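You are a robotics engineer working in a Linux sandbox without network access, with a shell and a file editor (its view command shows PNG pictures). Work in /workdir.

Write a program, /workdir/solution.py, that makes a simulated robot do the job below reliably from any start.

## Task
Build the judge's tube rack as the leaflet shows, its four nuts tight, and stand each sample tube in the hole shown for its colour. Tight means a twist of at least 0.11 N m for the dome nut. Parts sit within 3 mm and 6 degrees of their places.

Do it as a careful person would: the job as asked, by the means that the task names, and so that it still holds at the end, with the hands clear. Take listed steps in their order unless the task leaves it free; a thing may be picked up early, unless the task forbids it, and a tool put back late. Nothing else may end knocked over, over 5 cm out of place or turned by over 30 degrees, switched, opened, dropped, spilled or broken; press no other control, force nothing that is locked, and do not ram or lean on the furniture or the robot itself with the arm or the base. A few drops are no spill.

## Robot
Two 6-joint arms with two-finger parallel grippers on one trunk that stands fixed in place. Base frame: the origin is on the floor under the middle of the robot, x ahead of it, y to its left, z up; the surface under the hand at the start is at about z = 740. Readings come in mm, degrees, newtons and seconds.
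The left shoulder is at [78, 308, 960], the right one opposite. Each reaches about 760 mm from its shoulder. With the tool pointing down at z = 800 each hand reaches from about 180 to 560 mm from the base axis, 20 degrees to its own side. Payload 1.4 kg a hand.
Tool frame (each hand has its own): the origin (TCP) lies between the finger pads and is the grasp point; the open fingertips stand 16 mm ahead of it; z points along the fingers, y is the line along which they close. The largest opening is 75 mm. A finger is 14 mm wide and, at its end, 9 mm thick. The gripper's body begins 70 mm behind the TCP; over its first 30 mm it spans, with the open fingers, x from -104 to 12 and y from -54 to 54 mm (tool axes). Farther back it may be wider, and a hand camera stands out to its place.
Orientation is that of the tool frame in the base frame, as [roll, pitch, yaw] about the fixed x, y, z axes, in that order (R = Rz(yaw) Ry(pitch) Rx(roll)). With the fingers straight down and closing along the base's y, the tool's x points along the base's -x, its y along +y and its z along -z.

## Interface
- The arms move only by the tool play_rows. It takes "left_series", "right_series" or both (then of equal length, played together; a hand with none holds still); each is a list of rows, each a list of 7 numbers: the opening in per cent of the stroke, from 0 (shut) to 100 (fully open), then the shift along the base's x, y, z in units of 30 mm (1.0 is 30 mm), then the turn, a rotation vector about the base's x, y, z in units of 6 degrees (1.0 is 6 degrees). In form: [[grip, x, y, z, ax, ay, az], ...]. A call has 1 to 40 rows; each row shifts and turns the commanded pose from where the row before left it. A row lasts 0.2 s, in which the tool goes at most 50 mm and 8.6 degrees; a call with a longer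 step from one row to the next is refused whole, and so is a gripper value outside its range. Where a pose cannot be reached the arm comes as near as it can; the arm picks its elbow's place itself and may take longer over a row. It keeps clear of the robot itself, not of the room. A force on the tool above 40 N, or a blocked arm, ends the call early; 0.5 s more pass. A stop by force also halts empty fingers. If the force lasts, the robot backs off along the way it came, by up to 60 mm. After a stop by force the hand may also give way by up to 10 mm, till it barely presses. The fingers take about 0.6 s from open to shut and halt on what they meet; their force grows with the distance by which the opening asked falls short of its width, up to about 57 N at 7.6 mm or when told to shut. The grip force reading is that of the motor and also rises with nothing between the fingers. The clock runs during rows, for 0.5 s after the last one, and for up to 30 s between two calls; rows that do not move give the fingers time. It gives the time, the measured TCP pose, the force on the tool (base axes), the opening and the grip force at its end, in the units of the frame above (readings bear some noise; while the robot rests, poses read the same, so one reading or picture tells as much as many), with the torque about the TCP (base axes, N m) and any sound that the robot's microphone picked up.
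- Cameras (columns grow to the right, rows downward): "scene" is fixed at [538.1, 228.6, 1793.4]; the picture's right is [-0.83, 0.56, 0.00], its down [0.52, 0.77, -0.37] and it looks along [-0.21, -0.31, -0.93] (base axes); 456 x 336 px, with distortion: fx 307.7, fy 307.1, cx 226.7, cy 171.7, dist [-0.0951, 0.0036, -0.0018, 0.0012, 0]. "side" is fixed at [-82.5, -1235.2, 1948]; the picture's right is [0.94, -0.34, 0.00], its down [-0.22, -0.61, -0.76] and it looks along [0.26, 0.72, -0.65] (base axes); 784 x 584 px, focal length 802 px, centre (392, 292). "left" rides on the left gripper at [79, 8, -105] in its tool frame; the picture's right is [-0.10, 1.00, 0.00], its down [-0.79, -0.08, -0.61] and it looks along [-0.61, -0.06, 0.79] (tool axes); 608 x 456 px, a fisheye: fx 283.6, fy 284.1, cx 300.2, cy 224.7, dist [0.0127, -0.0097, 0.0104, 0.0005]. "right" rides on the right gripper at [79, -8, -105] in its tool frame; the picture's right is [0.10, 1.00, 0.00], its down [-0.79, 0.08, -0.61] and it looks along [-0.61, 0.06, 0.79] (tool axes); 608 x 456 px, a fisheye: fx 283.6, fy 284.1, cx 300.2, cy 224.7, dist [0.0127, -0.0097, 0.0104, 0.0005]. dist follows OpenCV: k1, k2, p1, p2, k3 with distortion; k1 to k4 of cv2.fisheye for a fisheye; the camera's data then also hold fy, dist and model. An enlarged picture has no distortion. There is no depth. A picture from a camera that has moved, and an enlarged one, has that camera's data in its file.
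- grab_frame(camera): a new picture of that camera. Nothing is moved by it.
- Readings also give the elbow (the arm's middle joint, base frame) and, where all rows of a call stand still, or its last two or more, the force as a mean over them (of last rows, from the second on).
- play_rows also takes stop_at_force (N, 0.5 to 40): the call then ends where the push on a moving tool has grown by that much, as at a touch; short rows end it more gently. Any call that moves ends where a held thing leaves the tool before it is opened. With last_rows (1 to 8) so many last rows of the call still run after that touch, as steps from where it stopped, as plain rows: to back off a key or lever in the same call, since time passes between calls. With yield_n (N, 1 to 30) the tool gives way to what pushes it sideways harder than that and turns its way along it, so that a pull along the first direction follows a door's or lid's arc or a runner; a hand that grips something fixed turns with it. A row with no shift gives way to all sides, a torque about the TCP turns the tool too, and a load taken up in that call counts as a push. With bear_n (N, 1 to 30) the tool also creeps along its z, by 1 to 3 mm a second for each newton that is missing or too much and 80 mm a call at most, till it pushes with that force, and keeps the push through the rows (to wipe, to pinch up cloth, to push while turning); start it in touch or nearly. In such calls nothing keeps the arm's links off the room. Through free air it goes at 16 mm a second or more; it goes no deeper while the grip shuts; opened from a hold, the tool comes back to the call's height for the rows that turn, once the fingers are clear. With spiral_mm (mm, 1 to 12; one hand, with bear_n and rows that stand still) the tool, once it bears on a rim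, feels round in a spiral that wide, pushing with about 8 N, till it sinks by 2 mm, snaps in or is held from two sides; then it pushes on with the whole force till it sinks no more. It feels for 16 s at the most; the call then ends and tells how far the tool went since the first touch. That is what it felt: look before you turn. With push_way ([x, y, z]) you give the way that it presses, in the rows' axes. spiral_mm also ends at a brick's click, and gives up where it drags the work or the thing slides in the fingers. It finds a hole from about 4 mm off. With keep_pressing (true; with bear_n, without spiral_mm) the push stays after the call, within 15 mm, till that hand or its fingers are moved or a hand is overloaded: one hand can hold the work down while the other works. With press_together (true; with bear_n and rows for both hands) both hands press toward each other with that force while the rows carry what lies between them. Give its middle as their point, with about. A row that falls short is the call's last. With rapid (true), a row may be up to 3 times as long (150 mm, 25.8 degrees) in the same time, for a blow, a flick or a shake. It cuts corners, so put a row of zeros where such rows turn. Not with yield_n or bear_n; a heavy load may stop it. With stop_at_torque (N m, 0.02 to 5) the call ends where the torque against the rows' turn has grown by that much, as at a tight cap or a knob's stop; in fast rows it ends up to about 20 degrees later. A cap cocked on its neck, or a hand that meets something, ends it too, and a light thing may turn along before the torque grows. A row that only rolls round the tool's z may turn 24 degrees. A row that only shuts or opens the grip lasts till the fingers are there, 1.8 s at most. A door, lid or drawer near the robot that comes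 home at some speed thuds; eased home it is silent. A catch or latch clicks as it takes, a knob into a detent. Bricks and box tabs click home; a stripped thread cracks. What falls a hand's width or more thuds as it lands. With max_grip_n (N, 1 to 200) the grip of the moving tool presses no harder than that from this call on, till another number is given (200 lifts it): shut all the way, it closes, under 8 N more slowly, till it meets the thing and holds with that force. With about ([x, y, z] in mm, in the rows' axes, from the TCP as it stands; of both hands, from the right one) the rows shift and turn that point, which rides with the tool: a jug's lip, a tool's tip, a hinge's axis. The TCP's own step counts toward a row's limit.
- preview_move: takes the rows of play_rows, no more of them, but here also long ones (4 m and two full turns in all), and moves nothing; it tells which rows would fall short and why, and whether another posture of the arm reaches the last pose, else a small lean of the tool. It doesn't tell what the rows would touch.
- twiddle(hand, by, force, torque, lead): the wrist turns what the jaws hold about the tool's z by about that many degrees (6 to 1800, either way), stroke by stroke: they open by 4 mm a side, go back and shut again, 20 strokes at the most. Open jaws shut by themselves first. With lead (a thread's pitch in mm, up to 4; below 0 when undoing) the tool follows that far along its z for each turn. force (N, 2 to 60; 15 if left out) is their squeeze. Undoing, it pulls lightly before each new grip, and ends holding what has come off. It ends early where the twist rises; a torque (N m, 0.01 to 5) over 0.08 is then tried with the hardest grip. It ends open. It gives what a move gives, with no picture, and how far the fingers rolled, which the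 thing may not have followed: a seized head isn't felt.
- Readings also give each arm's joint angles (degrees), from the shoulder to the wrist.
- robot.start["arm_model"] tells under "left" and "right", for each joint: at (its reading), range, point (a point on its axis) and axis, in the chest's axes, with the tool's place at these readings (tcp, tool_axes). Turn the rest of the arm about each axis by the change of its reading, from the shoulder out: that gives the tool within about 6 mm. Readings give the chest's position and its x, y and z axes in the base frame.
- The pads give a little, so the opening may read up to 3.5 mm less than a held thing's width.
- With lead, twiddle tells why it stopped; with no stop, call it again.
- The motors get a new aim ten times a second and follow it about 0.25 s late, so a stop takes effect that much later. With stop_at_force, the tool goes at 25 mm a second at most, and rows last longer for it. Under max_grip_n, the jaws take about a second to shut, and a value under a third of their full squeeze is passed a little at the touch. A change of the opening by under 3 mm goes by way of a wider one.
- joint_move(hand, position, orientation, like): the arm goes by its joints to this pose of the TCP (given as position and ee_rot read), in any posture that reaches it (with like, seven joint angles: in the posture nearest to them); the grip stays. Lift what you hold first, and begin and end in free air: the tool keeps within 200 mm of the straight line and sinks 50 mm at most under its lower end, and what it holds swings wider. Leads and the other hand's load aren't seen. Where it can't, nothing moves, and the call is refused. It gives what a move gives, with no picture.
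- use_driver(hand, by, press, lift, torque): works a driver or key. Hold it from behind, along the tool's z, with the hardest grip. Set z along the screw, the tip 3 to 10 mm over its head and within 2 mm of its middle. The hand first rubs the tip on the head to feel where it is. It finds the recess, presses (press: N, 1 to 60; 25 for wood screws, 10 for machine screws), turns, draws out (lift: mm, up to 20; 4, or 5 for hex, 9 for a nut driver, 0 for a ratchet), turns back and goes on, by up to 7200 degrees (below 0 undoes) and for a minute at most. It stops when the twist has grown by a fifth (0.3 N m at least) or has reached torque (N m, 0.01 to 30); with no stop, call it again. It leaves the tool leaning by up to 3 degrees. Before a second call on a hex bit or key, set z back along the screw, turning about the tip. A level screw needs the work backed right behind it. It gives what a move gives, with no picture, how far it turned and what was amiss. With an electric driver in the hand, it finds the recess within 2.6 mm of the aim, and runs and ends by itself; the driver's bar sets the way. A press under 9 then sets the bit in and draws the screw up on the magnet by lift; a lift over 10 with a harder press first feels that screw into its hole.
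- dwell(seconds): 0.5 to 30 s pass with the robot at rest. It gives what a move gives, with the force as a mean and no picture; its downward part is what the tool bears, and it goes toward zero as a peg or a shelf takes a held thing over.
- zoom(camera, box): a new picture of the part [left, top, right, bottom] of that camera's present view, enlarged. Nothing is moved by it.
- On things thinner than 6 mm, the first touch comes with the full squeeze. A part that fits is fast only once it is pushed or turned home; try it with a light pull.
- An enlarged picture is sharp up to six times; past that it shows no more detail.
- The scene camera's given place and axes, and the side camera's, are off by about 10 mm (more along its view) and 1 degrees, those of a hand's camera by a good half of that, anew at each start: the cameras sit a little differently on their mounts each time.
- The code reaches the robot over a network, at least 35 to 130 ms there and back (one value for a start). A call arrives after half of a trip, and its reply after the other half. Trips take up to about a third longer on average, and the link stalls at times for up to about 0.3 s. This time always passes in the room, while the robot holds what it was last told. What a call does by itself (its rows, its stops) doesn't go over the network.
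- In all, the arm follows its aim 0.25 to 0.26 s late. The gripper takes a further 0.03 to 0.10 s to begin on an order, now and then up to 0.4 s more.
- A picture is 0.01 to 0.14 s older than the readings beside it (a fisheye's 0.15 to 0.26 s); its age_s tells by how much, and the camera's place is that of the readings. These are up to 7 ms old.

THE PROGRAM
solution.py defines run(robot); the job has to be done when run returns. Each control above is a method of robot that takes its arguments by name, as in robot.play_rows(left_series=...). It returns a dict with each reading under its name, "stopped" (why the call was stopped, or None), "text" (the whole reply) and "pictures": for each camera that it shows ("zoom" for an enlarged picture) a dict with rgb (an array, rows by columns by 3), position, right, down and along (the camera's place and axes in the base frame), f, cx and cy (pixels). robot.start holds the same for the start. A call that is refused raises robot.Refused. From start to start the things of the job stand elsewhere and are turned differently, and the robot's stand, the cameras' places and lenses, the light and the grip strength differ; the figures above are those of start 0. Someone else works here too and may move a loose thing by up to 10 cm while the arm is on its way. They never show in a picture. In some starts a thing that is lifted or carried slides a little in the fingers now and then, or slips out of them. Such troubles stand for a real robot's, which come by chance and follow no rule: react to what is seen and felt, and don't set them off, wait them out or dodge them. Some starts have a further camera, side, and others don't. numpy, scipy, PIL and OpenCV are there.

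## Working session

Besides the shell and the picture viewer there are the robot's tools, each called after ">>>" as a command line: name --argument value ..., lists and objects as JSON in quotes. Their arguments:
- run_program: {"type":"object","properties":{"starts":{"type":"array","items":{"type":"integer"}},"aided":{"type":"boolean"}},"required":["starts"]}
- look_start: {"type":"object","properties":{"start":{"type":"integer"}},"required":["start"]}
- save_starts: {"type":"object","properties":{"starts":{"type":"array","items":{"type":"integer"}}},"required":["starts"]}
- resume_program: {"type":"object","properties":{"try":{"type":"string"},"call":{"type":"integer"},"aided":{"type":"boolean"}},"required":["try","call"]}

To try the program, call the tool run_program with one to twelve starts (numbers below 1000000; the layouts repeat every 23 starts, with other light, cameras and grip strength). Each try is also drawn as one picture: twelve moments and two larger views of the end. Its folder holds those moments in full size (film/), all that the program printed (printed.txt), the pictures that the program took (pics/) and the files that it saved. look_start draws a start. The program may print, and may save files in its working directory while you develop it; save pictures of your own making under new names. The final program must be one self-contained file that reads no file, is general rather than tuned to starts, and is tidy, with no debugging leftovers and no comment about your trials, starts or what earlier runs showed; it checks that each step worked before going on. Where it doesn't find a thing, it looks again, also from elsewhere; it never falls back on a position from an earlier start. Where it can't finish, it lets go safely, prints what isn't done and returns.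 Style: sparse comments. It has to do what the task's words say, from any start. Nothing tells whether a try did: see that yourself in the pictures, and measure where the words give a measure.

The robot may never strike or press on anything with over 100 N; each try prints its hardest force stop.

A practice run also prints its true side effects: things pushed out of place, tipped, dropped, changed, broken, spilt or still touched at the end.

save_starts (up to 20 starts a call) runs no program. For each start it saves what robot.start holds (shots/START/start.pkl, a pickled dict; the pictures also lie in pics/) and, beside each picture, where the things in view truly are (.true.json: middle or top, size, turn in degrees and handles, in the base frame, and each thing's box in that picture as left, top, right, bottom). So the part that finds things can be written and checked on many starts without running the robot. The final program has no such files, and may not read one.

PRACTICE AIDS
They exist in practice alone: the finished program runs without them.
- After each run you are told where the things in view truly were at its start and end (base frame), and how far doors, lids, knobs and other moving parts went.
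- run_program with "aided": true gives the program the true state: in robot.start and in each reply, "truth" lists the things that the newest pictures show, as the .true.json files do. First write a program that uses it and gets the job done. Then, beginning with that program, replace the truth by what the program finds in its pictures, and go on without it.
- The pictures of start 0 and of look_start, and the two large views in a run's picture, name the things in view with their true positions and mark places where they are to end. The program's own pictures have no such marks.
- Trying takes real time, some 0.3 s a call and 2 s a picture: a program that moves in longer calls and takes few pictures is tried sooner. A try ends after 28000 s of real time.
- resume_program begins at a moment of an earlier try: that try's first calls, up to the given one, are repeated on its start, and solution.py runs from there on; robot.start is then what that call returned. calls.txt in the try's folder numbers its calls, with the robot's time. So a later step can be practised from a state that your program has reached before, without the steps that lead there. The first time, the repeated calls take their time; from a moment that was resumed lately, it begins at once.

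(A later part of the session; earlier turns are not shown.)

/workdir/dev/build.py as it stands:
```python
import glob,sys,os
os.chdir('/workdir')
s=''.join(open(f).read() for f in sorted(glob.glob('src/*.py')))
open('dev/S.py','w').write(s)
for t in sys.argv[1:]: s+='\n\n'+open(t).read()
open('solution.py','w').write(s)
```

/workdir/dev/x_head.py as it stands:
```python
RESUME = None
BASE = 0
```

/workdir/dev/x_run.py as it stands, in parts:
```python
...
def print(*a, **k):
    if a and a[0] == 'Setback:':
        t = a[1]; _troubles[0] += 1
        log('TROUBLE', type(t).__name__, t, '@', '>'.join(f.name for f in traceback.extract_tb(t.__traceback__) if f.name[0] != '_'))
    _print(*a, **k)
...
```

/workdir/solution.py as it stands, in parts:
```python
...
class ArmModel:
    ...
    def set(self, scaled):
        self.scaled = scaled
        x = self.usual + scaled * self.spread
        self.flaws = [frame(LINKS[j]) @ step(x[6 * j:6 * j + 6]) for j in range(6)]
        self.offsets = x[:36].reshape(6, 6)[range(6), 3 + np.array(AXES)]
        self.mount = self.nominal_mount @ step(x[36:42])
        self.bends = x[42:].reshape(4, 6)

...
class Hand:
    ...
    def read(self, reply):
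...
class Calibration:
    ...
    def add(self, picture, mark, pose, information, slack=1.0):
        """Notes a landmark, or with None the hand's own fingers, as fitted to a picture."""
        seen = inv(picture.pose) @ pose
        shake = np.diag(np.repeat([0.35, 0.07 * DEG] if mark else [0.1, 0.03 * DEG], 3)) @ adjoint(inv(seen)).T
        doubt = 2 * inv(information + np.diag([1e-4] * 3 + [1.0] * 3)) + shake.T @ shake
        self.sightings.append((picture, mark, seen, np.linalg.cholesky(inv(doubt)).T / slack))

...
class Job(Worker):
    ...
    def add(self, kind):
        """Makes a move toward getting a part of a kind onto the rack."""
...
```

```bash
cd /workdir; cat src/h_plan.py
```

```text
# ---------------------------------------------------------------- choosing grasps

HALF_TURN = flat((0, 0, 0), np.pi)


class Hold:
    """A way of gripping a thing: the tool's pose in the thing's axes, and the thing's width between the fingers.

    A rough hold only serves to bring the thing nearer and to set it down as it was.
    """

    def __init__(self, point, axes, width, cost, force=25, pad=11, gaps=(18, 10), rough=False):
        self.tool = frame(point, axes) @ frame((0, 0, -pad))
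        self.width, self.cost, self.force, self.gaps, self.rough = width, cost, force, gaps, rough

    def poses(self, thing):
        """The poses in which the thing may be taken to be."""
        stretched = thing.kind == "nut" and not thing.lying and self.tool[2, 2] > -0.6
        return alike(Thing("short", thing.pose) if stretched else thing)


def pad_height(lean, pad=11):
    """How far the middle of the pads is above the fingers' lowest corner."""
    return (16 - pad) * np.cos(lean * DEG) + 6.7 * abs(np.sin(lean * DEG))


def base_holds():
    """By a rod, with the fingers closing toward the weight."""
    return [Hold(rod + EZ * 50, facing(np.arctan2(rod[1], rod[0]) + (side + skew) * DEG, lean * DEG), 5,
                 abs(skew) / 15 + abs(lean - 30) / 40, 60, 6, (24,))
            for rod in RODS for side in (90, -90) for skew in (0, -20, 20, -40, 40) for lean in (10, 30, 45)]


def plate_holds(depth):
    """Across its width, or by two of its large holes."""
    edges = [Hold((x, 0, pad_height(lean) - depth), facing(0, lean * DEG), 58, abs(lean) / 50 + abs(x) / 60, 40, gaps=(15,))
             for x in (0, -20) for lean in (-15, 0, 15, 30, 45)]
    return edges + [Hold((a + b) / 2, facing(90 * DEG, lean * DEG), 14, 2.5 + abs(lean - 40) / 30, 40,
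                         16 + (6.7 * np.sin(lean * DEG) - min(depth, 6)) / np.cos(lean * DEG), (13,))
                    for a, b in zip(HOLES[2::2], HOLES[::2]) for lean in (20, 35, 45, 52)]


def standing_holds(kind):
    """From above, and leaning ever farther out. At the end of its reach the hand rolls, to lift its camera off the table."""
    width, low = 2 * SIZES[kind][1], {"short": 3, "long": 24, "nut": 1.5, "tube": 99}[kind]
    options = [(lean, low, 11) for lean in (0, 12, 25, 36, 46, 54, -15, -28)]
    options += {"short": [(57, 6.5, 13)], "nut": [(56.5, 5, 13)], "long": [(61.5, 24, 13), (64, 29, 14)], "tube": [(62, 99, 11)]}[kind]
    found = [Hold(EZ * (low + pad_height(lean, pad)), facing(0, lean * DEG), width, (lean / 45) ** 2 + pad - 11, pad=pad)
             for lean, low, pad in options]
    stretches = () if kind == "tube" else ((58, 20), (60, 27), (61.5, 32), (63, 36), (64.3, 40), (66.5, 45))
    for (lean, roll), side, pad in itertools.product(stretches, (1, -1), (9, 12)):
        axes = facing(0, lean * DEG, side * roll * DEG)
        height = 0.3 + 18 * (kind == "long") - ((hand_points(width + 10) - EZ * pad) @ axes[2]).min()
        found.append(Hold(EZ * height, axes, width, roll / 4 + 2 * (pad - 9), pad=pad, gaps=(10,), rough=True))
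    return found


def lying_holds(kind):
    """Slanting along the part, so that it can be stood up, or else from its side or its ends."""
    (length, radius), along = SIZES[kind], {"short": 8, "long": 29, "nut": 6, "tube": 102}[kind]
    found = [Hold((-np.sign(lean) * (1 + pad_height(90 - abs(lean)) - radius), 0, along), facing(0, lean * DEG), 2 * radius, 1)
             for lean in (-50, -42, -35, 53, 60)]
    for lean, ends in itertools.product((0, 25, 42, 54), (0, 1)[:1 + (kind != "tube")]):
        for heading in (90, -90) if ends else (0, 180):
            axes = turn(EY * 90 * DEG) @ facing(heading * DEG, lean * DEG)
            found.append(Hold((1 + pad_height(lean) - radius, 0, length / 2 if ends else min(along, 0.65 * length)), axes,
                              length if ends else 2 * radius, 2 + ends + (lean / 45) ** 2, rough=True))
    return found


def holds(thing):
    if thing.kind == "base":
        return base_holds()
    if thing.kind == "plate":
        return plate_holds(7 if thing.place[2] > TABLE + 14 else 3.8)
    return lying_holds(thing.kind) if thing.lying else standing_holds(thing.kind)


def alike(thing):
    """The poses that look the same as a thing's own."""
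    if thing.kind == "base":
        return [thing.pose]
    if thing.kind == "plate":
        return [thing.pose, thing.pose @ HALF_TURN]
    if thing.lying:
        spin = np.arctan2(thing.pose[2, 1], thing.pose[2, 0])
        ends = [np.eye(4), frame(EZ * SIZES[thing.kind][0], turn(EX * np.pi))][:1 + (thing.kind in ("short", "long"))]
        return [thing.pose @ flat((0, 0, 0), spin + half) @ end for half in (0, np.pi) for end in ends]
    spins = [a + off for a in range(0, 360, 60) for off in (-12, 0, 12)] if thing.kind == "nut" else range(0, 360, 10)
    return [thing.pose @ flat((0, 0, 0), a * DEG) for a in spins]


class Stance:
    """A thing's pose with a hand on it, what that costs, and how far above its seat the hand has to stop."""

    def __init__(self, cost=np.inf, pose=None, opening=None, drop=0):
        self.cost, self.pose, self.opening, self.drop = cost, pose, opening, drop


def posture_cost(hand, M, spare=0.5):
    q, short = hand.model.guess(M)
    room = joint_room(q) / DEG
    if short > -spare or room < 1:
        return np.inf, q
    shunned = sum(cost for other, cost in hand.shunned if abs(other - q).max() < 14 * DEG)
    return (max(0, 22 - room) / 14) ** 2 + max(0, 1 + short / 25) + 0.2 * norm(q[4:]) + shunned, q


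def hidden(hand, M, point, relief):
    return relief.headroom(np.linspace(point, apply(M, hand.model.mount[:3, 3]), 30)[4:], 2) <= 0


def best_stance(hand, tool, poses, relief, openings, drops=(0,), limit=np.inf, spare=0.5, rise=75, watched=True):
    """The cheapest of a thing's poses for a hand whose tool has a given pose in the thing's axes.

    The arm must have reach to spare there, and as far above as it has to rise.
    """
    best = Stance(limit)
    postures = [(*posture_cost(hand, pose @ tool, spare), pose) for pose in poses]
    for cost, q, pose in sorted(postures, key=lambda posture: posture[0]):
        if watched and cost < best.cost:
            cost += 4 * hidden(hand, shifted(pose @ tool, EZ * 45), apply(pose @ tool, EZ * 11), relief)
        for drop, (k, opening) in itertools.product(drops, enumerate(openings)):
            extra = cost + drop / 25 + 0.8 * k
            if extra >= best.cost:
                continue
            margin = clearance(hand, q, relief, opening, tool=shifted(pose @ tool, EZ * drop), close=True)
            total = extra + {14: 0, 6: 0.3, 2: 1.2, 0: 3, -1: np.inf}[margin]
            if total < best.cost and posture_cost(hand, shifted(pose @ tool, EZ * rise), spare)[0] < 50:
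                best = Stance(total, pose, opening, drop)
    return best if best.pose is not None else Stance()


class Goal:
    """Where a thing is to go: its pose, in the rack's axes if it goes there."""
    DROPS = {"short": (0, 15, 30, 45), "long": (0, 15), "tube": (1, 6, 12)}

    def __init__(self, scene, thing, pose, on_rack=False):
        self.scene, self.kind, self.local, self.on_rack = scene, thing.kind, pose, on_rack
        self.drops = self.DROPS.get(self.kind, (0,)) if on_rack else (0, 2, 4, 6)
        self.relief = scene.relief(thing, spared=pose[:3, 3] if on_rack else None)

    @property
    def pose(self):
        return self.scene.rack.pose @ self.local if self.on_rack else self.local

    @property
    def entry(self):
        """How far above its seat the thing meets the rods or its hole."""
        return {"plate": ROD_TIP + 4, "tube": 60}.get(self.kind, ROD_TIP) - self.local[2, 3]

    def stance(self, hand, tool, width, lying=False, limit=np.inf):
        if lying:
            side = flat((0, 0, 0), np.pi) @ frame((SIZES[self.kind][0] / 2, 0, SIZES[self.kind][1]), turn(-EY * 90 * DEG))
            poses = [self.pose @ flat((0, 0, 0), a * DEG) @ side for a in range(0, 360, 15)]
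        else:
            poses = alike(Thing("short" if self.kind == "nut" else self.kind, self.pose))
        lean = -np.arcsin(np.clip(tool[2, 0], -1, 1)) / DEG * (self.on_rack and self.kind in SMALL)
        if lean > 38:
            return Stance()
        slant = max(0, lean - 29, -lean - 35) / 6
        spare, rise = (10, self.entry + 22) if self.on_rack else (6, 60)
        stance = best_stance(hand, tool, poses, self.relief, [width + (20 if self.kind == "base" else 7)], self.drops,
                             limit - slant, spare, rise, not self.on_rack)
        stance.cost += slant
        return stance


class Plan:
    def __init__(self, cost=np.inf, thing=None, hand=None, hold=None, pick=None, goal=None, end=None):
        self.cost, self.thing, self.hand, self.hold, self.pick, self.goal, self.end = cost, thing, hand, hold, pick, goal, end


def pickings(hands, thing, relief):
    """The ways of picking a thing up, the cheapest first."""
    found = []
    for hold, hand in itertools.product(holds(thing), hands):
        if norm((thing.middle - hand.root)[:2]) < 800:
            pick = best_stance(hand, hold.tool, hold.poses(thing), relief, [hold.width + gap for gap in hold.gaps])
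            if pick.pose is not None:
                found.append(Plan(hold.cost + 0.3 * hand.parked + pick.cost, thing, hand, hold, pick))
    return sorted(found, key=lambda plan: plan.cost)


def plan_move(picks, goal, limit=np.inf):
    """The best of some ways of picking a thing up, to take it to its goal in one move."""
    best = Plan(limit)
    for plan in picks:
        if plan.cost < best.cost and not (plan.hold.rough and goal.on_rack):
            end = goal.stance(plan.hand, plan.hold.tool, plan.hold.width, plan.hold.rough and plan.thing.lying, best.cost - plan.cost)
            if end.pose is not None:
                best = Plan(plan.cost + end.cost, plan.thing, plan.hand, plan.hold, plan.pick, goal, end)
    return best if best.hand else Plan()


@contextlib.contextmanager
def supposing(thing, pose):
    real, thing.pose = thing.pose, pose
    yield
    thing.pose = real


def spans(hands, points):
    """How far points are from each arm's shoulder, seen from above."""
    return np.array([norm((points - hand.root)[..., :2], axis=-1) for hand in hands])


def spaced(poses, count, distance):
    """The first of some poses on the table that differ from each other."""
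    chosen = []
    while len(poses) and len(chosen) < count:
        chosen.append(poses[0])
        poses = poses[norm(poses[:, :2, 3] - poses[0, :2, 3], axis=1) + 100 * norm(poses[:, :2, 0] - poses[0, :2, 0], axis=1) > distance]
    return chosen


def free_spots(scene, hands, thing):
    """Poses in which a thing could be set down on the table within easy reach, the best first."""
    spots, relief = grid(np.arange(250, 680, 15), np.arange(-450, 451, 15), (TABLE,)), scene.relief(thing)
    if thing.kind == "plate":
        poses = np.array([flat(spot + EZ * 4, a * DEG) for spot in spots[::2] for a in range(0, 180, 30)])
        room = relief.room(poses[:, None, :3, 3] + SLAB[::6, :3] @ poses[:, :3, :3].transpose(0, 2, 1)).min(1)
    else:
        poses = np.array([frame(spot) for spot in spots])
        room = relief.room(spots)
    places = poses[:, :3, 3]
    far = spans(hands, places)
    cost = np.maximum(75 - room, 0) / 15 + np.maximum(far.max(0) - 430, 0) / 60 + np.maximum(far.min(0) - 440, 0) / 30 \
        + np.maximum(320 - places[:, 0], 0) / 50
    usable = (room > (65 if thing.kind == "tube" else 24)) & scene.on_table(places, 100 if thing.kind == "plate" else 50)
    return spaced(poses[usable][cost[usable].argsort()], 30, 60)


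def site_costs(hands, relief, poses):
    """How awkward it would be to build the rack in each of some poses, and how much room it would have."""
    def placed(points):
        return poses[:, None, :3, 3] + points @ poses[:, :3, :3].transpose(0, 2, 1)
    rods = placed(RODS)
    far = spans(hands, rods)
    room = relief.room(placed(np.vstack([box_points((-74, -29, 0), (74, 29, 1), 20), grid((-30, 0, 30), (-43,), (0,))]))).min(1)
    tall = (relief.height(rods, 60) > TABLE + 80).mean(1)
    return (np.maximum(far.min(0).max(1) - 435, 0) / 14) ** 2 + np.maximum(far.max(0).mean(1) - 520, 0) / 45 + 2 * tall \
        + np.maximum(290 - rods[..., 0].min(1), 0) / 35 + np.maximum(50 - room, 0) / 25 + 0.7 * poses[:, 0, 0] ** 2, room


def plan_site(scene, hands):
    """A move of the base to where the hands can work on it much better, if there is one."""
    rack, relief = scene.rack, scene.relief(scene.rack)
    plates = [(plate, pickings(hands, plate, scene.relief(plate))) for plate in scene.loose if plate.kind == "plate"]

    def plates_cost(pose):
        with supposing(rack, pose):
            return sum(min(plan_move(picks, Goal(scene, plate, frame(EZ * 18), True)).cost, 9) for plate, picks in plates) / 2

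    poses = np.array([flat(place, a * DEG) for place in grid(np.arange(250, 500, 12), np.arange(-400, 401, 15), (BASE_TOP,))
                      for a in range(0, 360, 15)])
    costs, room = np.hstack([site_costs(hands, relief, some) for some in np.array_split(poses, 20)])
    best = Plan(site_costs(hands, relief, rack.pose[None])[0][0] + plates_cost(rack.pose) - 1.5)
    usable = (room > 18) & scene.on_table(poses[:, :3, 3], 80) & (costs < best.cost)
    picks = pickings(hands, rack, relief)
    for pose in spaced(poses[usable][costs[usable].argsort()], 60, 50):
        cost = site_costs(hands, relief, pose[None])[0][0] + apart(pose, rack.pose)[1] / 2
        plan = plan_move(picks, Goal(scene, rack, pose), best.cost - cost)
        plan.cost += cost + (plates_cost(pose) if plan.hand else 0)
        best = plan if plan.cost < best.cost else best
    return best


def plan_detour(scene, hands, thing, picks, goal=None):
    """A move of a thing to a free spot, from where it is easier to take to its goal."""
    best = Plan()
    for rank, spot in enumerate(free_spots(scene, hands, thing)):
        plan = plan_move(picks, Goal(scene, thing, spot), best.cost - rank / 3)
        if plan.hand and goal:
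            with supposing(thing, plan.end.pose):
                plan.cost += min(plan_move(pickings(hands, thing, scene.relief(thing)), goal).cost, 30)
        plan.cost += rank / 3
        best = plan if plan.cost < best.cost else best
        if best.cost < picks[0].cost + 3 + rank / 2:
            break
    return best


def plan_part(scene, hands, pairs):
    """The best move toward getting one of some things onto its seat: straight there, or to a handier place first."""
    picks = {thing: pickings(hands, thing, scene.relief(thing)) for thing in dict(pairs)}
    best = Plan()
    for rank, (thing, seat) in enumerate(pairs):
        if best.cost < 5 and not np.array_equal(seat, pairs[rank - 1][1]):
            break
        plan = plan_move(picks[thing], Goal(scene, thing, frame(seat), True), best.cost)
        best = plan if plan.hand else best
    for thing, seat in dict(pairs[::-1]).items():
        if picks[thing] and picks[thing][0].cost + 4 < best.cost and (thing.kind != "tube" or thing.lying):
            plan = plan_detour(scene, hands, thing, picks[thing], Goal(scene, thing, frame(seat), True))
            plan.cost += 2.5
            best = plan if plan.cost < best.cost else best
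    return best if best.hand else plan_clearing(scene, hands, [thing for thing in picks if not picks[thing]])


def plan_clearing(scene, hands, things):
    """A move that takes a small part out of the way of one of some things."""
    for thing in things:
        others = sorted((other for other in scene.loose if other.kind in SMALL and other is not thing),
                        key=lambda other: norm(other.place - thing.place))
        for count, other in enumerate(others[:5], 1):
            cleared = copy.copy(scene)
            cleared.loose = [kept for kept in scene.loose if kept not in others[:count]]
            picks = pickings(hands, thing, cleared.relief(thing)) and pickings(hands, other, scene.relief(other))
            if picks:
                return plan_detour(scene, hands, other, picks)
    return Plan()


def plan_view(scene, hands, point):
    """A hand and a pose from which its camera sees a point from near by."""
    relief, options = scene.relief(), []
    for hand, heading, lean, height in itertools.product(hands, range(0, 360, 20), (0, 20, 40, 55), (75, 110, 150)):
        M = frame(point + EZ * height, facing(heading * DEG, lean * DEG)) @ frame((0, 0, -lean / 2))
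        cost, q = posture_cost(hand, M)
        options.append((cost + lean / 40 + height / 40 + 0.3 * hand.parked, hand, M, q))
    for cost, hand, M, q in sorted(options, key=lambda option: option[0]):
        if cost < np.inf and clearance(hand, q, relief, 50, tool=M) == MARGINS[0] and not hidden(hand, M, point + EZ * 12, relief):
            return hand, M
    raise Lost("a place cannot be seen from near by")


def plan_lookout(hand, M, slab, relief, opening, load=None):
    """A pose near a given one, and turned like it, from which the camera has a good view of a slab."""
    lens = copy.copy(hand.lens)
    lens.tool, lens.opening, lens.pose = M, opening, M @ hand.model.mount
    mask_hand(lens, load)
    options = []
    for offset in grid(range(-90, 91, 30), range(-90, 91, 30), (0, 35, 70)):
        pose = shifted(slab.pose, -offset)
        shown = lens.shows(lens.project(apply(pose, seen_from(lens, pose, slab.outline)[:, :3])))
        steepness = unit(lens.pose[:3, 3] - pose[:3, 3])[2]
        options.append((min(shown.mean(), 0.85) + min(steepness, 0.55) - norm(offset) / 700, shifted(M, offset)))
    for _, lookout in sorted(options, key=lambda option: -option[0]):
        cost, q = posture_cost(hand, lookout, 3)
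        if cost < 8 and clearance(hand, q, relief, opening, load, lookout) == MARGINS[0]:
            return lookout
    return M


def plan_touch(scene, hand):
    """A pose in which the fingertips rest on a bare spot of the table."""
    relief = scene.relief()
    spots = grid(np.arange(300, 540, 20), np.arange(-100, 420, 20) * hand.side, (TABLE,))
    spots = spots[(relief.room(spots) > 35) & scene.on_table(spots, 50)]
    for spot in sorted(spots, key=lambda spot: norm(spot[:2] - (420, 150 * hand.side))):
        M = frame(spot + EZ * 16, facing(np.arctan2(*(spot - hand.root)[1::-1])))
        cost, q = posture_cost(hand, M)
        if cost < 2 and clearance(hand, q, relief, 20, tool=shifted(M, EZ), close=True) == MARGINS[0]:
            return M
    return None


NUT_GAP = 24


def nut_grip(foot, heading, height):
    """The tool over a nut's seat, with the fingertips at a height above it."""
    return frame(foot + EZ * (16 + height), facing(heading))


def plan_strokes(scene, hands, nut):
    """The hand that can best turn a nut, and the first and last heading of its swing."""
    foot = apply(scene.rack.pose, nut.place)
    relief, best = scene.relief(nut, spared=nut.place), (-np.inf, None, 0, 0)
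    for hand in hands:
        ahead, run = np.arctan2(*(foot - hand.root)[1::-1]), []
        for heading in ahead + np.arange(110, -111, -10) * DEG:
            M = nut_grip(foot, heading, 0.5)
            cost, q = posture_cost(hand, M)
            free = cost < 3.5 and clearance(hand, q, relief, NUT_GAP, tool=M, close=True) >= 0
            run = (run + [(heading, cost)])[-19:] if free else []
            worth = len(run) - 4 * np.mean([cost for _, cost in run] or [0])
            if len(run) > 6 and worth > best[0]:
                best = (worth, hand, run[0][0], run[-1][0])
    return best[1:]
```

```bash
cd /workdir; cat dev/x_run.py dev/go.py; cat src/f_find.py
```

```text
LIMIT, TROUBLES, SURVEYS, SHORT = 88, 12, 5, False
class _Robot:
    def __init__(s, r): s._r, s.start, s.Refused, s.n = r, r.start, r.Refused, 0; s.seen = {}
    def __getattr__(s, k):
        f = getattr(s._r, k)
        def call(**a):
            s.n += 1; r = f(**a)
            if 'time' in r: _now[0] = r['time']
            if k == 'play_rows':
                for l in r['text'].split('\n'):
                    if 'sound' in l or 'heard' in l or 'out of reach' in l: log('TEXT', l[:200])
            if r.get('truth') and 'pictures' in r and k != 'play_rows':
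                pickle.dump((_now[0], r['truth']), open('truth.pkl', 'ab'))
            return r
        return call
def _lean(M): return np.degrees(np.arccos(-M[2, 2]))
_move, _advance, _recover, _take_in = Job.move, Job.advance, Job.recover, Job.take_in
def _mv(self, p):
    log('PLAN', p.thing.kind, p.thing.colour or '', 'lying' * bool(p.thing.lying), p.thing.place.round(), p.hand.name, 'lean %.0f' % _lean(p.hold.tool), 'rough' * p.hold.rough, 'cost %.1f' % p.cost, '->', 'rack' * p.goal.on_rack, p.goal.local[:3, 3].round(), 'drop', p.end.drop)
    return _move(self, p)
_k = [0]
_t0 = time.time(); _troubles = [0]
class _Quit(BaseException): pass
def _limit(self):
    if time.time() - _t0 > LIMIT * 60 or _troubles[0] > TROUBLES or self.surveys > SURVEYS: raise _Quit()
def _adv(self):
    _k[0] += 1; checkpoint(self, 'c%d' % _k[0]); log('STEP', _k[0], 'calls', _robot[0].n, 'parts', len(self.scene.rack.parts) if self.scene.rack else None, 'wall %.0f' % (time.time() - _t0))
    _limit(self)
    try: return _advance(self)
    except (Trouble, self.robot.Refused): raise
    except Exception:
        log('CRASH', traceback.format_exc()); raise Trouble('crash')
def _rec(self):
    _limit(self); return _recover(self)
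_print = print
def print(*a, **k):
    if a and a[0] == 'Setback:':
        t = a[1]; _troubles[0] += 1
        log('TROUBLE', type(t).__name__, t, '@', '>'.join(f.name for f in traceback.extract_tb(t.__traceback__) if f.name[0] != '_'))
    _print(*a, **k)
_lower = ArmModel.lower
def _lw(self, by): log('LOWER %.1f' % by); _lower(self, by)
ArmModel.lower = _lw
_shift, _peck = Job.depth_shift, Job.peck
def _ds(self, seated, goal):
    d = _shift(self, seated, goal); tool = seated @ inv(self.held); sight = unit(self.held[:3, 3] - self.hand.model.mount[:3, 3])
    log('AIM', goal.kind, 'lacking %.1f' % (BASE_TOP + goal.local[2, 3] - (tool @ self.grasped)[2, 3]), 'slid %.1f' % norm(cross((self.held - self.grasped)[:3, 3], sight)), 'along %.1f' % ((self.held - self.grasped)[:3, 3] @ sight), 'rayz %.2f' % (tool[2, :3] @ sight), d.round(1))
    return d
def _pk(self, mouth, depth):
    r = _peck(self, mouth, depth); log('PECK', self.thing.kind, '%.1f aside %.1f' % r); return r
Job.depth_shift, Job.peck = _ds, _pk
def _ti(self, pics):
    _take_in(self, pics); sc = self.scene
    log('SURVEY', [p.number for p in pics[:1] if hasattr(p, 'number')], sc.rack and (sc.rack.examined, sc.rack.place.round(), round(yaw_of(sc.rack.pose) / DEG)), sc.colours, ' '.join('%s%.0f(%.0f,%.0f)' % (t.kind[0], 100 * t.score, *t.place[:2]) for t in sc.loose), '|', ' '.join('%s%.0f(%.0f,%.0f)' % (t.kind[0], 100 * t.score, *t.place[:2]) for t in sc.leads))
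Job.move, Job.advance, Job.recover, Job.take_in = _mv, _adv, _rec, _ti
def run(robot):
    robot = _robot[0] = _Robot(robot)
    if RESUME == 'survey': job = from_survey(robot, Job, START); job.stale = False
    elif RESUME: job = restore(robot, RESUME); upgrade(job, robot)
    else: job = Job(robot)
    if SHORT and START % 2: STEPS[4] = ('nut', RODS[1:3] + EZ * 60)
    try: job.work(); job.finish()
    except _Quit: log('QUIT'); print('quit')
    except Exception: log('CRASH', traceback.format_exc()); print('crash')
    log('END calls', robot.n, 'cpu %.0f' % time.process_time(), 'wall %.0f' % (time.time() - _t0))
def upgrade(job, robot):
    job.__class__ = Job; fresh = Job(robot); fresh.stale = False; fresh.sited = True
    for o, f in [(job, fresh), (job.scene, fresh.scene)] + list(zip(job.hands, fresh.hands)) + [(t, Thing('short', np.eye(4))) for t in job.scene.loose + job.scene.leads + ([job.scene.rack] + job.scene.rack.parts if job.scene.rack else [])]:
        for k, v in f.__dict__.items(): o.__dict__.setdefault(k, v)
    if job.scene.table is None: job.scene.table = getattr(job.scene, 'area', None)
"""go.py [survey | RUN STEP]: builds the logging solution; prints the call to resume from."""
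import sys,os,re,subprocess
os.chdir('/workdir'); a=sys.argv[1:]; res=None
if a==['survey']: res='survey'
elif a:
    res=f'/workdir/runs/{a[0]}/c{a[1]}.pkl'; log=open(f'runs/{a[0]}/log.txt').read()
    m=re.search(rf'STEP {a[1]} calls (\d+)',log)
    if m:
        base=re.search(r'BASE = (\d+)',open(f'runs/{a[0]}/solution.py').read()); call=int(base.group(1))+int(m.group(1))
    else: call=int(a[2])
    print('resume',a[0],'call',call)
open('dev/x_head.py','w').write(f'RESUME = {res!r}\nBASE = {call if len(a)>1 else 60 if a else 0}\n')
subprocess.run('python3 dev/build.py dev/x_head.py dev/x_common.py dev/x_dev.py dev/x_run.py '+os.environ.get("X",""),shell=True)


# ---------------------------------------------------------------- finding things

CELL = 1.5
MAP_SHAPE = round(np.ptp(MAP_X) / CELL), round(np.ptp(MAP_Y) / CELL)
HUES = {"red": 0, "yellow": 50, "green": 112, "blue": 222}


def mosaic(pictures, plane):
    """The median of the pictures on a plane, with the table at a grey of 150, and how many show each spot."""
    layers, count = np.empty((len(pictures), *MAP_SHAPE, 3), np.uint8), np.zeros(MAP_SHAPE, int)
    for layer, picture in zip(layers, pictures):
        view, shown = overhead(picture, plane, CELL)
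        layer[:] = cv2.multiply(view, (*150 / table_colour(picture), 0))
        layer[~shown] = 255
        count += shown
    layers.sort(0, kind="stable")
    return np.take_along_axis(layers, np.maximum(count - 1, 0)[None, ..., None] // 2, 0)[0] * (count > 0)[..., None], count


def map_values(view, points):
    return sample(view, ((np.asarray(points)[None, :, :2] - (MAP_X[0], MAP_Y[0])) / CELL - 0.5)[..., ::-1])[0]


def peaks(score, least, distance):
    """Yields the places of a map's peaks, the highest first."""
    score = score.copy()
    while score.max() > least:
        i, j = np.unravel_index(score.argmax(), score.shape)
        yield on_map((i, j), CELL), score[i, j]
        cv2.circle(score, (int(j), int(i)), round(distance / CELL), float(least), -1)


def find_board(view):
    for pose, length, width in rectangles(cork_coloured(view), CELL, BOARD_TOP):
        if abs(length - 200) < 25 and abs(width - 150) < 25:
            return Thing("board", flat(pose[:3, 3], wrap(yaw_of(pose) + 90 * DEG, np.pi)), "cork")
    return None


def find_slabs(view, allowed):
    """The base, known by its white label, and the plates."""
    dark = np.clip((110 - view.max(2).astype(np.float32)) / 50, 0, 1) * allowed
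    offsets = grid(*[np.arange(-60, 61) * CELL] * 2, (0,))
    scores, angles, slabs = np.zeros(MAP_SHAPE, np.float32), np.zeros(MAP_SHAPE), []
    for angle in np.arange(0, 180, 5) * DEG:
        x, y, _ = abs(offsets @ turn(EZ * angle)).T
        inside, around = (x < 72) & (y < 27), (x < 88) & (y < 43) & ((x > 78) | (y > 33))
        score = cv2.filter2D(dark, -1, np.float32(inside / inside.sum() - around / around.sum()).reshape(121, 121))
        angles[score > scores] = angle
        scores = np.maximum(score, scores)
    for place, _ in itertools.islice(peaks(scores, 0.6, 62), 3):
        pose = flat((*place, BASE_TOP), angles[tuple(np.int32(np.round((place - on_map((0, 0), CELL)) / CELL)))])
        label = grid(np.arange(-26, 27, 2), np.arange(-41, -31), (0,))
        whites = [np.percentile(map_values(view, apply(pose, label * s)).min(1), 60) for s in (1, -1)]
        slabs.append((max(whites), pose @ flat((0, 0, 0), np.pi * np.argmax(whites))))
    return [Thing("base", pose) if white > 165 else Thing("plate", shifted(pose, EZ * (PLATE_TOP - BASE_TOP)))
            for white, pose in slabs]


def colour_maps(view):
    """For each cap colour, how surely each pixel has it."""
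    hue, saturation, value = np.moveaxis(cv2.cvtColor(view.astype(np.float32), cv2.COLOR_RGB2HSV), 2, 0)
    strong = np.clip((saturation - 0.28) / 0.17, 0, 1) * (value > 45)
    return {name: strong * (abs(wrap(hue - HUES[name], 360)) < (10 if name == "yellow" else 15 if name == "red" else 35))
            for name in HUES}


def colour_scores(view):
    return {colour: cv2.GaussianBlur(likeness, (0, 0), 3.5 / CELL) - cv2.GaussianBlur(likeness, (0, 0), 14 / CELL)
            for colour, likeness in colour_maps(view).items()}


def find_leaflet(view):
    """The middle of the leaflet's foot, with x pointing away from the robot."""
    red, green, blue = cv2.split(cv2.blur(view.astype(np.float32), (3, 3)))
    cream = np.clip((red - (green + blue) / 2 - 2) / 5, 0, 1) * (red < 1.25 * blue) * (green > 115)
    offsets = grid(np.arange(-45, 46) * CELL, np.arange(-145, 146) * CELL, (0,))
    best = (0.25, None)
    for angle in np.arange(-16, 17, 2) * DEG:
        x, y, _ = (offsets @ turn(EZ * angle)).T
        kernel = np.sign(x) * (abs(x) < 15) * (abs(y) < 212)
        score = cv2.filter2D(cream, -1, np.float32(kernel / np.sum(kernel > 0)).reshape(91, 291), borderType=cv2.BORDER_CONSTANT)
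        score[:round(340 / CELL)] = 0
        for place, strength in itertools.islice(peaks(score, best[0], 1), 1):
            best = (strength, flat((*place, TABLE), angle))
    return best[1]


def read_map(pictures, leaflet):
    """The colour that the leaflet shows for each hole, or None."""
    plane = leaflet @ frame(R=turn(-EY * 66 * DEG)) @ frame((-200, 0, 0))
    scores = colour_scores(mosaic(pictures, plane)[0])
    dots = grid(np.arange(230, 285, 2), np.arange(-170, -60, 2), (0,))[:, None] + HOLES[:, [1, 0, 2]] * (1, -1, 0)
    values = np.array([map_values(score, dots.reshape(-1, 3)).reshape(-1, 6) for score in scores.values()])
    values = values[:, values.max(0).sum(1).argmax()]
    return [list(scores)[k] for k in values.argmax(0)] if values.max(0).min() > 0.25 else None


def best_views(pictures, point, count, size=14):
    around = point + grid((-size, size), (-size, size), (0, 2 * size))
    showing = [p for p in pictures if p.shows(p.project(around)).all()]
    return sorted(showing, key=lambda p: norm(p.pose[:3, 3] - point))[:count]


def vote(pictures, pose, outline, reach):
    """Shifts an outline over the ground to where the pictures together bear it out best. Returns how well, and there."""
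    if not pictures:
        return 0.0, pose
    shifts, total = grid(*[np.arange(-reach, reach + 0.1, 1.25)] * 2, (0,)), []
    for picture in pictures:
        rows = seen_from(picture, pose, outline)
        uv, normals = lay_over(picture, pose, rows)
        middle = apply(pose, rows[:, :3].mean(0))
        moved = uv + (picture.project(middle + shifts) - picture.project(middle))[:, None]
        blur = 0.8 if picture.lens is not None else max(1, round(0.4 * picture.scale(middle)))
        scores = agreement(picture.slopes(blur), moved, normals, rows[:, 9]).mean(1)
        total.append((scores + cv2.dilate(scores.reshape(round(len(shifts) ** 0.5), -1), np.ones((3, 3))).ravel()) / 2)
    total = np.sort(total, 0)[len(total) // 4:].mean(0)
    return total.max(), shifted(pose, shifts[total.argmax()])


def find_tubes(pictures, leaflet):
    """Upright tubes, the surest first."""
    view, count = mosaic(pictures, level(TABLE + 116))
    tubes = []
    for colour, score in colour_scores(view).items():
        for place, strength in peaks(score * (count > 1), 0.4, 20):
            tube = Thing("tube", frame((*place, TABLE + 6)), colour)
            views = [tube.channel(p) for p in best_views(pictures, tube.place + EZ * 95, 6)]
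            if views and apply(inv(leaflet), tube.place)[0] < 0:
                tube.score, tube.pose = vote(views, tube.pose, tube.outline, 4)
                tubes.append(tube)
    return sorted(tubes, key=lambda tube: -tube.score)


def resting_poses(kind, lying):
    """The ways in which a small part can rest on the ground at the origin."""
    if not lying:
        return [flat((0, 0, 0), a * DEG) for a in (range(0, 60, 15) if kind == "nut" else (0,))]
    length, radius = SIZES[kind]
    side = frame((-length / 2, 0, radius), turn(EY * 90 * DEG) @ turn(EZ * 30 * DEG * (kind == "nut")))
    return [flat((0, 0, 0), a * DEG) @ side for a in range(0, 180 if kind in ("short", "long") else 360, 4 if kind == "long" else 9)]


def guesses(pictures, place):
    """For each kind of small part, how well an upright one would explain the pictures of a place, and in which pose."""
    return {kind: best_of(vote(pictures, shifted(pose, place), OUTLINES[kind], 5) for pose in resting_poses(kind, False))
            for kind in SMALL}


def dark_spots(view, allowed):
    grey = cv2.GaussianBlur(view.mean(2, dtype=np.float32), (0, 0), 1.0)
    around = cv2.morphologyEx(grey, cv2.MORPH_CLOSE, cv2.getStructuringElement(cv2.MORPH_ELLIPSE, (17, 17)))
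    return list(itertools.islice(peaks(cv2.GaussianBlur((around - grey) * allowed, (0, 0), 2.2), 7, 13), 60))


def region(points):
    cells = (np.asarray(points)[:, :2] - (MAP_X[0], MAP_Y[0])) / CELL - 0.5
    return cv2.fillConvexPoly(np.zeros(MAP_SHAPE, np.uint8), cv2.convexHull(np.int32(np.round(cells[:, ::-1]))), 1) > 0


def corners(pose, x, y):
    return apply(pose, grid((-x, x), (-y, y), (0,)))


def table_top(view):
    """Where the map shows the table's top."""
    plain = (abs(view.mean(2) - 156) < 27) & (np.ptp(view, axis=2) < 50)
    plain = cv2.morphologyEx(np.uint8(plain), cv2.MORPH_OPEN, np.ones((9, 9)))
    contour = max(cv2.findContours(plain, cv2.RETR_EXTERNAL, cv2.CHAIN_APPROX_SIMPLE)[0], key=cv2.contourArea)
    return region(on_map(contour[:, 0, ::-1], CELL))


def best_guess(guessed):
    """The kind that some guesses point to. A short spacer's outline also fits the foot of the other parts."""
    if guessed["long"][0] > max(0.44, guessed["short"][0] - 0.12):
        return "long"
    return "nut" if guessed["nut"][0] > guessed["short"][0] - 0.035 else "short"


def covered(pictures, covers):
    """Copies of the pictures in which things, given by their corners, are marked as hiding the ground."""
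    pictures = [copy.copy(picture) for picture in pictures]
    for picture, points in itertools.product(pictures, covers):
        if apply(inv(picture.pose), points)[:, 2].max() > 0:
            picture.hide(points)
    return pictures


def find_parts(pictures, z, bare, black=False):
    """What may be spacers and nuts on a ground at a height, where it is bare."""
    view, count = mosaic(pictures, level(z + 1))
    view[count == 0] = 130
    parts = []
    for spot, strength in dark_spots(255 - view if black else view, bare & (count > 0)):
        place = np.r_[spot, z]
        views = best_views(pictures, place, 7, 4)
        if not views or any(norm(part.place - place) < 17 and part.score > 0.6 for part in parts):
            continue
        if vote(views[:4], frame(place), OUTLINES["short"], 5)[0] + strength / 200 > 0.45:
            guessed = guesses(views, place)
            part = Thing(best_guess(guessed), guessed[best_guess(guessed)][1])
            part.score = guessed[part.kind][0] + min(strength, 45) / 150 - 0.2 / len(views) - 0.25 * black
            parts.append(part)
    return parts
```

```bash
cd /workdir; cat src/c_hand.py; sed -n 1,110p src/e_calib.py; grep -h "END calls" runs/035*/log.txt
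```

```text
# ---------------------------------------------------------------- moving one arm

STROKE = 75.0


class Trouble(Exception):
    """A step did not work as planned."""


class Lost(Trouble):
    """A thing is not where it was thought to be."""


def between(A, B, t):
    return frame(A[:3, 3] + (B[:3, 3] - A[:3, 3]) * t, turn(turn_vector(B[:3, :3] @ A[:3, :3].T) * t) @ A[:3, :3])


def apart(A, B):
    return norm(A[:3, 3] - B[:3, 3]), norm(turn_vector(A[:3, :3].T @ B[:3, :3]))


def eased(count):
    """Shares of a way, for rows that set off and arrive gently."""
    steps = np.minimum(1, np.minimum(np.arange(1, count + 3) / 2, np.arange(count + 2, 0, -1) / 3))
    return np.cumsum(steps) / steps.sum()


class Hand:
    def __init__(self, robot, name):
        self.robot, self.name = robot, name
        self.side = 1 if name == "left" else -1
        self.root = np.array([60.0, 300 * self.side, 960])
        mount = frame((79.2, 7.7 * self.side, -104.7), turn(EZ * (90 + 5.6 * self.side) * DEG) @ turn(-EX * 37.75 * DEG))
        self.model = ArmModel(self.root, mount)
        self.slack = np.zeros(6)
        self.grip = STROKE
        self.read(robot.start)
        self.aim = self.reading
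        self.lens, self.shunned = None, []
        self.parked = self.grounded = False

    def read(self, reply):
        def value(key):
            return np.array(reply[f"{self.name}_{key}"], float)
        self.reply = reply
        self.reading = frame(value("position"), Rotation.from_euler("xyz", value("ee_rot"), degrees=True).as_matrix())
        self.q = joints_for(self.root, self.reading)[0]
        self.opening, self.force = float(value("opening")), value("contact_force")
        self.twist = value("moment")[2]

    @property
    def tool(self):
        return self.model.tool(self.q, self.slack)

    def joints(self, M):
        q = self.model.solve(M, self.slack)
        if q is None or joint_room(q) < 0:
            raise Trouble("a pose is out of reach")
        return q

    def as_read(self, q):
        return chain(self.root, q)[6]

    def rows(self, poses):
        return {self.name + "_series": [
            [float(v) for v in (100 * self.grip / STROKE, *(B[:3, 3] - A[:3, 3]) / 30,
                                *turn_vector(B[:3, :3] @ A[:3, :3].T) / (6 * DEG))]
            for A, B in zip([self.aim] + poses, poses)]}

    def play(self, poses, still=0, **options):
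        """Plays commanded poses, given as they would be read. Returns why the arm stopped, if it did."""
        poses = poses + [poses[-1] if poses else self.aim] * still
        for first in range(0, len(poses), 40):
            batch = poses[first:first + 40]
            self.read(self.robot.play_rows(**self.rows(batch), **options))
            for moved in np.diff([joints_for(self.root, M)[0] for M in [self.aim] + batch], axis=0):
                self.slack = np.clip(self.slack + moved / (0.25 * DEG), -1, 1)
            stopped = self.reply["stopped"] or ("out of reach" if "out of reach" in self.reply["text"] else None)
            self.aim = self.reading if stopped or options.keys() & {"bear_n", "yield_n"} else batch[-1]
            if stopped:
                return stopped
        return None

    def route(self, waypoints, pace):
        """Commanded poses that lead through joint angles."""
        corners = [joints_for(self.root, self.aim)[0]] + list(waypoints)
        poses = []
        for a, b in zip(corners, corners[1:]):
            trial = [self.as_read(a + (b - a) * t) for t in np.linspace(0, 1, 9)]
            length, angle = 8 * np.max([apart(A, B) for A, B in zip(trial, trial[1:])], 0)
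            if length > 0.5 or angle > 0.1 * DEG:
                count = int(max(length / pace, angle / min(8 * DEG, pace * 0.2 * DEG))) + 1
                poses += [self.as_read(a + (b - a) * t) for t in eased(count)]
        return poses

    def can_play(self, poses):
        sparse = poses[::-1][::len(poses) // 40 + 1][::-1]
        return not poses or "short" not in self.robot.preview_move(**self.rows(sparse))["text"]

    def swing(self, waypoints, pace=45.0, still=2):
        return self.play(self.route(waypoints, pace), still)

    def line(self, goal, pace, still, **options):
        length, angle = apart(self.aim, goal)
        count = int(max(length / pace, angle / min(8 * DEG, pace * 0.4 * DEG))) + 1
        shares = eased(count) if length > 6 else np.arange(1, count + 1) / count
        return self.play([between(self.aim, goal, t) for t in shares], still, **options)

    def glide(self, M, pace=25.0, still=1, **options):
        """Moves straight to a true pose."""
        return self.line(self.as_read(self.joints(M)), pace, still, **options)

    def onward(self, M, pace=10.0, still=1, **options):
        """Moves straight to a true pose, keeping the lead that the command has over the arm."""
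        goal = self.as_read(self.joints(M))
        ahead = frame(self.aim[:3, 3] + goal[:3, 3] - self.reading[:3, 3], goal[:3, :3] @ self.reading[:3, :3].T @ self.aim[:3, :3])
        return self.line(ahead, pace, still, **options)

    def trim(self, M, tolerance=0.5, tries=3):
        for _ in range(tries):
            length, angle = apart(self.tool, M)
            if length < tolerance and angle < 0.5 * DEG:
                break
            if self.onward(between(self.tool, M, 1 if length > 4 else 0.8)) or apart(self.aim, self.reading)[0] > 16:
                raise Trouble("something is in the hand's way")

    def touch(self, M):
        """Presses down lightly past a pose. Returns how far above it the fingers met something."""
        self.onward(shifted(M, -6 * EZ), 8, 3)
        held_up = self.tool[2, 3] - M[2, 3]
        return held_up + 0.12 * (held_up + 6)

    def fingers(self, opening, force=None, still=2):
        self.grip = float(np.clip(opening, 0, STROKE))
        return self.play([], still, **({} if force is None else {"max_grip_n": force}))

    def picture(self, data):
        picture = Picture(data)
        picture.q, picture.causes = self.q, self.model.causes(self.q, self.slack)
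        picture.hand, picture.opening = self, self.opening
        picture.tool = self.tool
        picture.pose = picture.tool @ self.model.mount
        return picture

    def look(self):
        picture = self.picture(self.robot.grab_frame(camera=self.name)["pictures"][self.name])
        self.lens = copy.copy(picture)
        return picture

    def zoom(self, point, radius):
        """An enlarged picture of what lies within a radius of a point."""
        self.lens.pose = self.tool @ self.model.mount
        size = int(np.clip(2 * radius * self.lens.scale(point), 100, 400))
        left, top = np.clip(np.round(self.lens.project(point) - size / 2), 0, self.lens.size - size)
        box = [int(v) for v in (left, top, left + size, top + size)]
        return self.picture(self.robot.zoom(camera=self.name, box=box)["pictures"]["zoom"])


# ---------------------------------------------------------------- calibration

class Thing:
    def __init__(self, kind, pose, colour=None):
        self.kind, self.pose, self.colour = kind, pose, colour
        self.ground, self.score = None, 1.0
        self.examined = self.tight = False
        self.turns, self.tries = 0.0, 0

    @property
    def place(self):
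        return self.pose[:3, 3]

    @property
    def lying(self):
        return abs(self.pose[2, 2]) < 0.5

    @property
    def body(self):
        """Points on its surface, in its own axes."""
        if self.kind in SIZES:
            length, radius = SIZES[self.kind]
            return np.vstack([circle_edge(EZ * z, radius, 10)[:, :3] for z in np.linspace(0, length, length // 14 + 2)])
        return box_points((-74, -29, -4 if self.kind == "plate" else -11), (74, 29, 0), 12)

    @property
    def points(self):
        return apply(self.pose, self.body)

    @property
    def middle(self):
        return self.points.mean(0)

    @property
    def outline(self):
        return OUTLINES[self.kind]

    def settle(self):
        """Takes it to rest exactly on its ground, if that is known."""
        if self.ground is not None:
            self.pose = shifted(self.pose, EZ * (self.ground + self.lying * SIZES[self.kind][1] - self.place[2]))

    def channel(self, picture):
        return picture.in_colour(self.colour) if self.colour else picture


def mask_hand(picture, load=None):
    """Marks the parts of a picture that the hand covers, with what it holds."""
    for s in (1, -1):
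        finger = (FINGER_POINTS[::5] + (0, picture.opening / 2 - 1.5, 0)) * (1, s, 1)
        picture.hide(apply(picture.tool, finger))
    picture.hide(apply(picture.tool, box_points((-104, -54, -100), (16, 54, -62), 20)))
    if load is not None:
        picture.hide(apply(picture.tool, load))
    return picture


def replace_camera(picture):
    """Puts a picture where the arm's present model says that it was taken."""
    picture.tool = picture.hand.model.frames(picture.q, picture.causes)[6]
    picture.pose = picture.tool @ picture.hand.model.mount


def level(z):
    return frame(EZ * z)


def overhead(picture, plane, cell):
    """A picture laid onto a plane as a map (rows along x, columns along y), and where it shows that plane."""
    coarse = apply(plane, grid(np.arange(*MAP_X, 6) + 3, np.arange(*MAP_Y, 6) + 3, (0,))).reshape(np.ptp(MAP_X) // 6, -1, 3)
    uv = np.dstack([picture.project(coarse), norm(coarse - picture.pose[:3, 3], axis=2)]).astype(np.float32)
    uv = cv2.resize(uv, None, fx=6 / cell, fy=6 / cell)
    shown = cv2.remap(picture.free, uv[..., :2], None, cv2.INTER_NEAREST) & (uv[..., 2] < 560)
    return cv2.remap(picture.rgb, uv[..., :2], None, cv2.INTER_LINEAR), shown > 0


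def on_map(cells, cell):
    return (np.asarray(cells) + 0.5) * cell + (MAP_X[0], MAP_Y[0])


def table_colour(picture):
    view, shown = overhead(picture, level(TABLE), 6)
    return np.median(view[shown], 0)


def rectangles(mask, cell, z):
    """Yields the pose (x along the longer side), length and width of each patch of a map."""
    mask = cv2.morphologyEx(cv2.morphologyEx(np.uint8(mask), cv2.MORPH_CLOSE, np.ones((3, 3))), cv2.MORPH_OPEN, np.ones((3, 3)))
    for contour in cv2.findContours(mask, cv2.RETR_EXTERNAL, cv2.CHAIN_APPROX_SIMPLE)[0]:
        middle, sides, angle = cv2.minAreaRect(np.float32(on_map(contour[..., ::-1], cell)))
        if cv2.contourArea(contour) * cell ** 2 > 0.7 * sides[0] * sides[1]:
            yield flat((*middle, z), (angle + 90 * (sides[1] > sides[0])) * DEG), max(sides), min(sides)


def cork_coloured(view):
    red, green, blue = np.moveaxis(view.astype(np.float32), 2, 0)
    return (red > 1.3 * blue) & (red > green) & (green > 115)


def rough_landmarks(picture):
    """Yields what looks like the cork board or like a black slab of the rack, in a picture whose place is rough."""
    view, shown = overhead(picture, level(BASE_TOP), 3)
    view = view * 150.0 / table_colour(picture)
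    for pose, length, width in rectangles(shown & cork_coloured(view), 3, BOARD_TOP):
        if 160 < length < 270 and 110 < width < 210:
            yield Thing("board", flat(pose[:3, 3], wrap(yaw_of(pose), 90 * DEG)), "cork")
    for pose, length, width in rectangles(shown & (view.mean(2) < 80), 3, PLATE_TOP - 2):
        if 115 < length < 200 and 42 < width < 100:
  795 END calls 499 cpu 137 wall 1469
 1111 END calls 600 cpu 253 wall 1905
 2907 END calls 1376 cpu 1037 wall 5315
 1322 END calls 758 cpu 227 wall 2832
 1426 END calls 682 cpu 2897 wall 5534
 1050 END calls 601 cpu 182 wall 1827
 1924 END calls 894 cpu 2010 wall 5403
 1193 END calls 647 cpu 255 wall 1999
  927 END calls 603 cpu 145 wall 1826
 1358 END calls 771 cpu 207 wall 2713
 1832 END calls 1026 cpu 334 wall 3632
 2635 END calls 1350 cpu 570 wall 5341
```

```bash
cd /workdir; cat > dev/lint.py <<'EOF'
"""Undefined and unused global names, unused methods, long lines."""
import ast, builtins, re, sys, symtable
src = open('/workdir/solution.py').read()
tree = ast.parse(src); top = symtable.symtable(src, 's', 'exec')
defined = {s.get_name() for s in top.get_symbols() if s.is_assigned() or s.is_imported() or s.is_namespace()}
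used = set()
def walk(t):
    for s in t.get_symbols():
        if s.is_referenced() and (s.is_global() or t is top): used.add(s.get_name())
        if t.get_type() == 'function' and s.is_local() and not s.is_referenced() and s.get_name() not in ('_', 'self', '.0') and not any(s.get_name() in [x.get_name() for x in c.get_symbols() if x.is_free()] for c in t.get_children()):
            print('unused local', t.get_name(), s.get_name())
    for c in t.get_children(): walk(c)
walk(top)
print('undefined', sorted(used - defined - set(dir(builtins))))
print('unused', sorted(defined - used - {'run'}))
attrs = {n.attr for n in ast.walk(tree) if isinstance(n, ast.Attribute) and isinstance(n.ctx, ast.Load)}
stored = {n.attr for n in ast.walk(tree) if isinstance(n, ast.Attribute) and isinstance(n.ctx, ast.Store)}
meths = {f.name for c in ast.walk(tree) if isinstance(c, ast.ClassDef) for f in c.body if isinstance(f, ast.FunctionDef)}
print('unused methods', sorted(m for m in meths - attrs if not m.startswith('__')))
print('stored only', sorted(stored - attrs))
print('lines', src.count('\n'), 'long', [(i + 1, len(l)) for i, l in enumerate(src.split('\n')) if len(l) > 132])
EOF
python3 dev/build.py; python3 dev/lint.py
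```

```text
unused local gravity_torques centres
unused local camera back
unused local camera about
unused local slopes soft
unused local rectangle_edge x
unused local rectangle_edge y
unused local rectangle_edge z
unused local rectangle_edge sign
unused local rectangle_edge spacing
unused local side_edges low
unused local side_edges high
unused local side_edges sign
unused local side_edges spacing
unused local side_edges spread
unused local board_outline camera
unused local nut_outline b
unused local route a
unused local route b
unused local box_points spacing
unused local roomy tip
unused local body radius
unused local lambda camera
unused local lambda camera
unused local begin hand
unused local find_slabs label
unused local colour_maps hue
unused local colour_maps strong
unused local read_map dots
unused local best_views around
unused local find_tubes strength
unused local resting_poses side
unused local bare_from rod
unused local note_stand middle
unused local take_in_tubes placed
unused local plate_holds depth
unused local standing_holds low
unused local alike spin
unused local alike ends
unused local stance side
unused local spans points
unused local plan_clearing count
unused local search_part place
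unused local search_part reach
unused local examine_slab deeper
unused local examine_slab search
unused local examine_slab a
unused local examine_seat rival
unused local arc push
unused local __init__ robot
unused local survey offset
unused local wanted_pairs things
undefined []
unused []
unused methods []
stored only ['first']
lines 2655 long [(1232, 133), (1576, 135), (1719, 134), (1742, 137), (2334, 136), (2517, 133), (2597, 133)]
```

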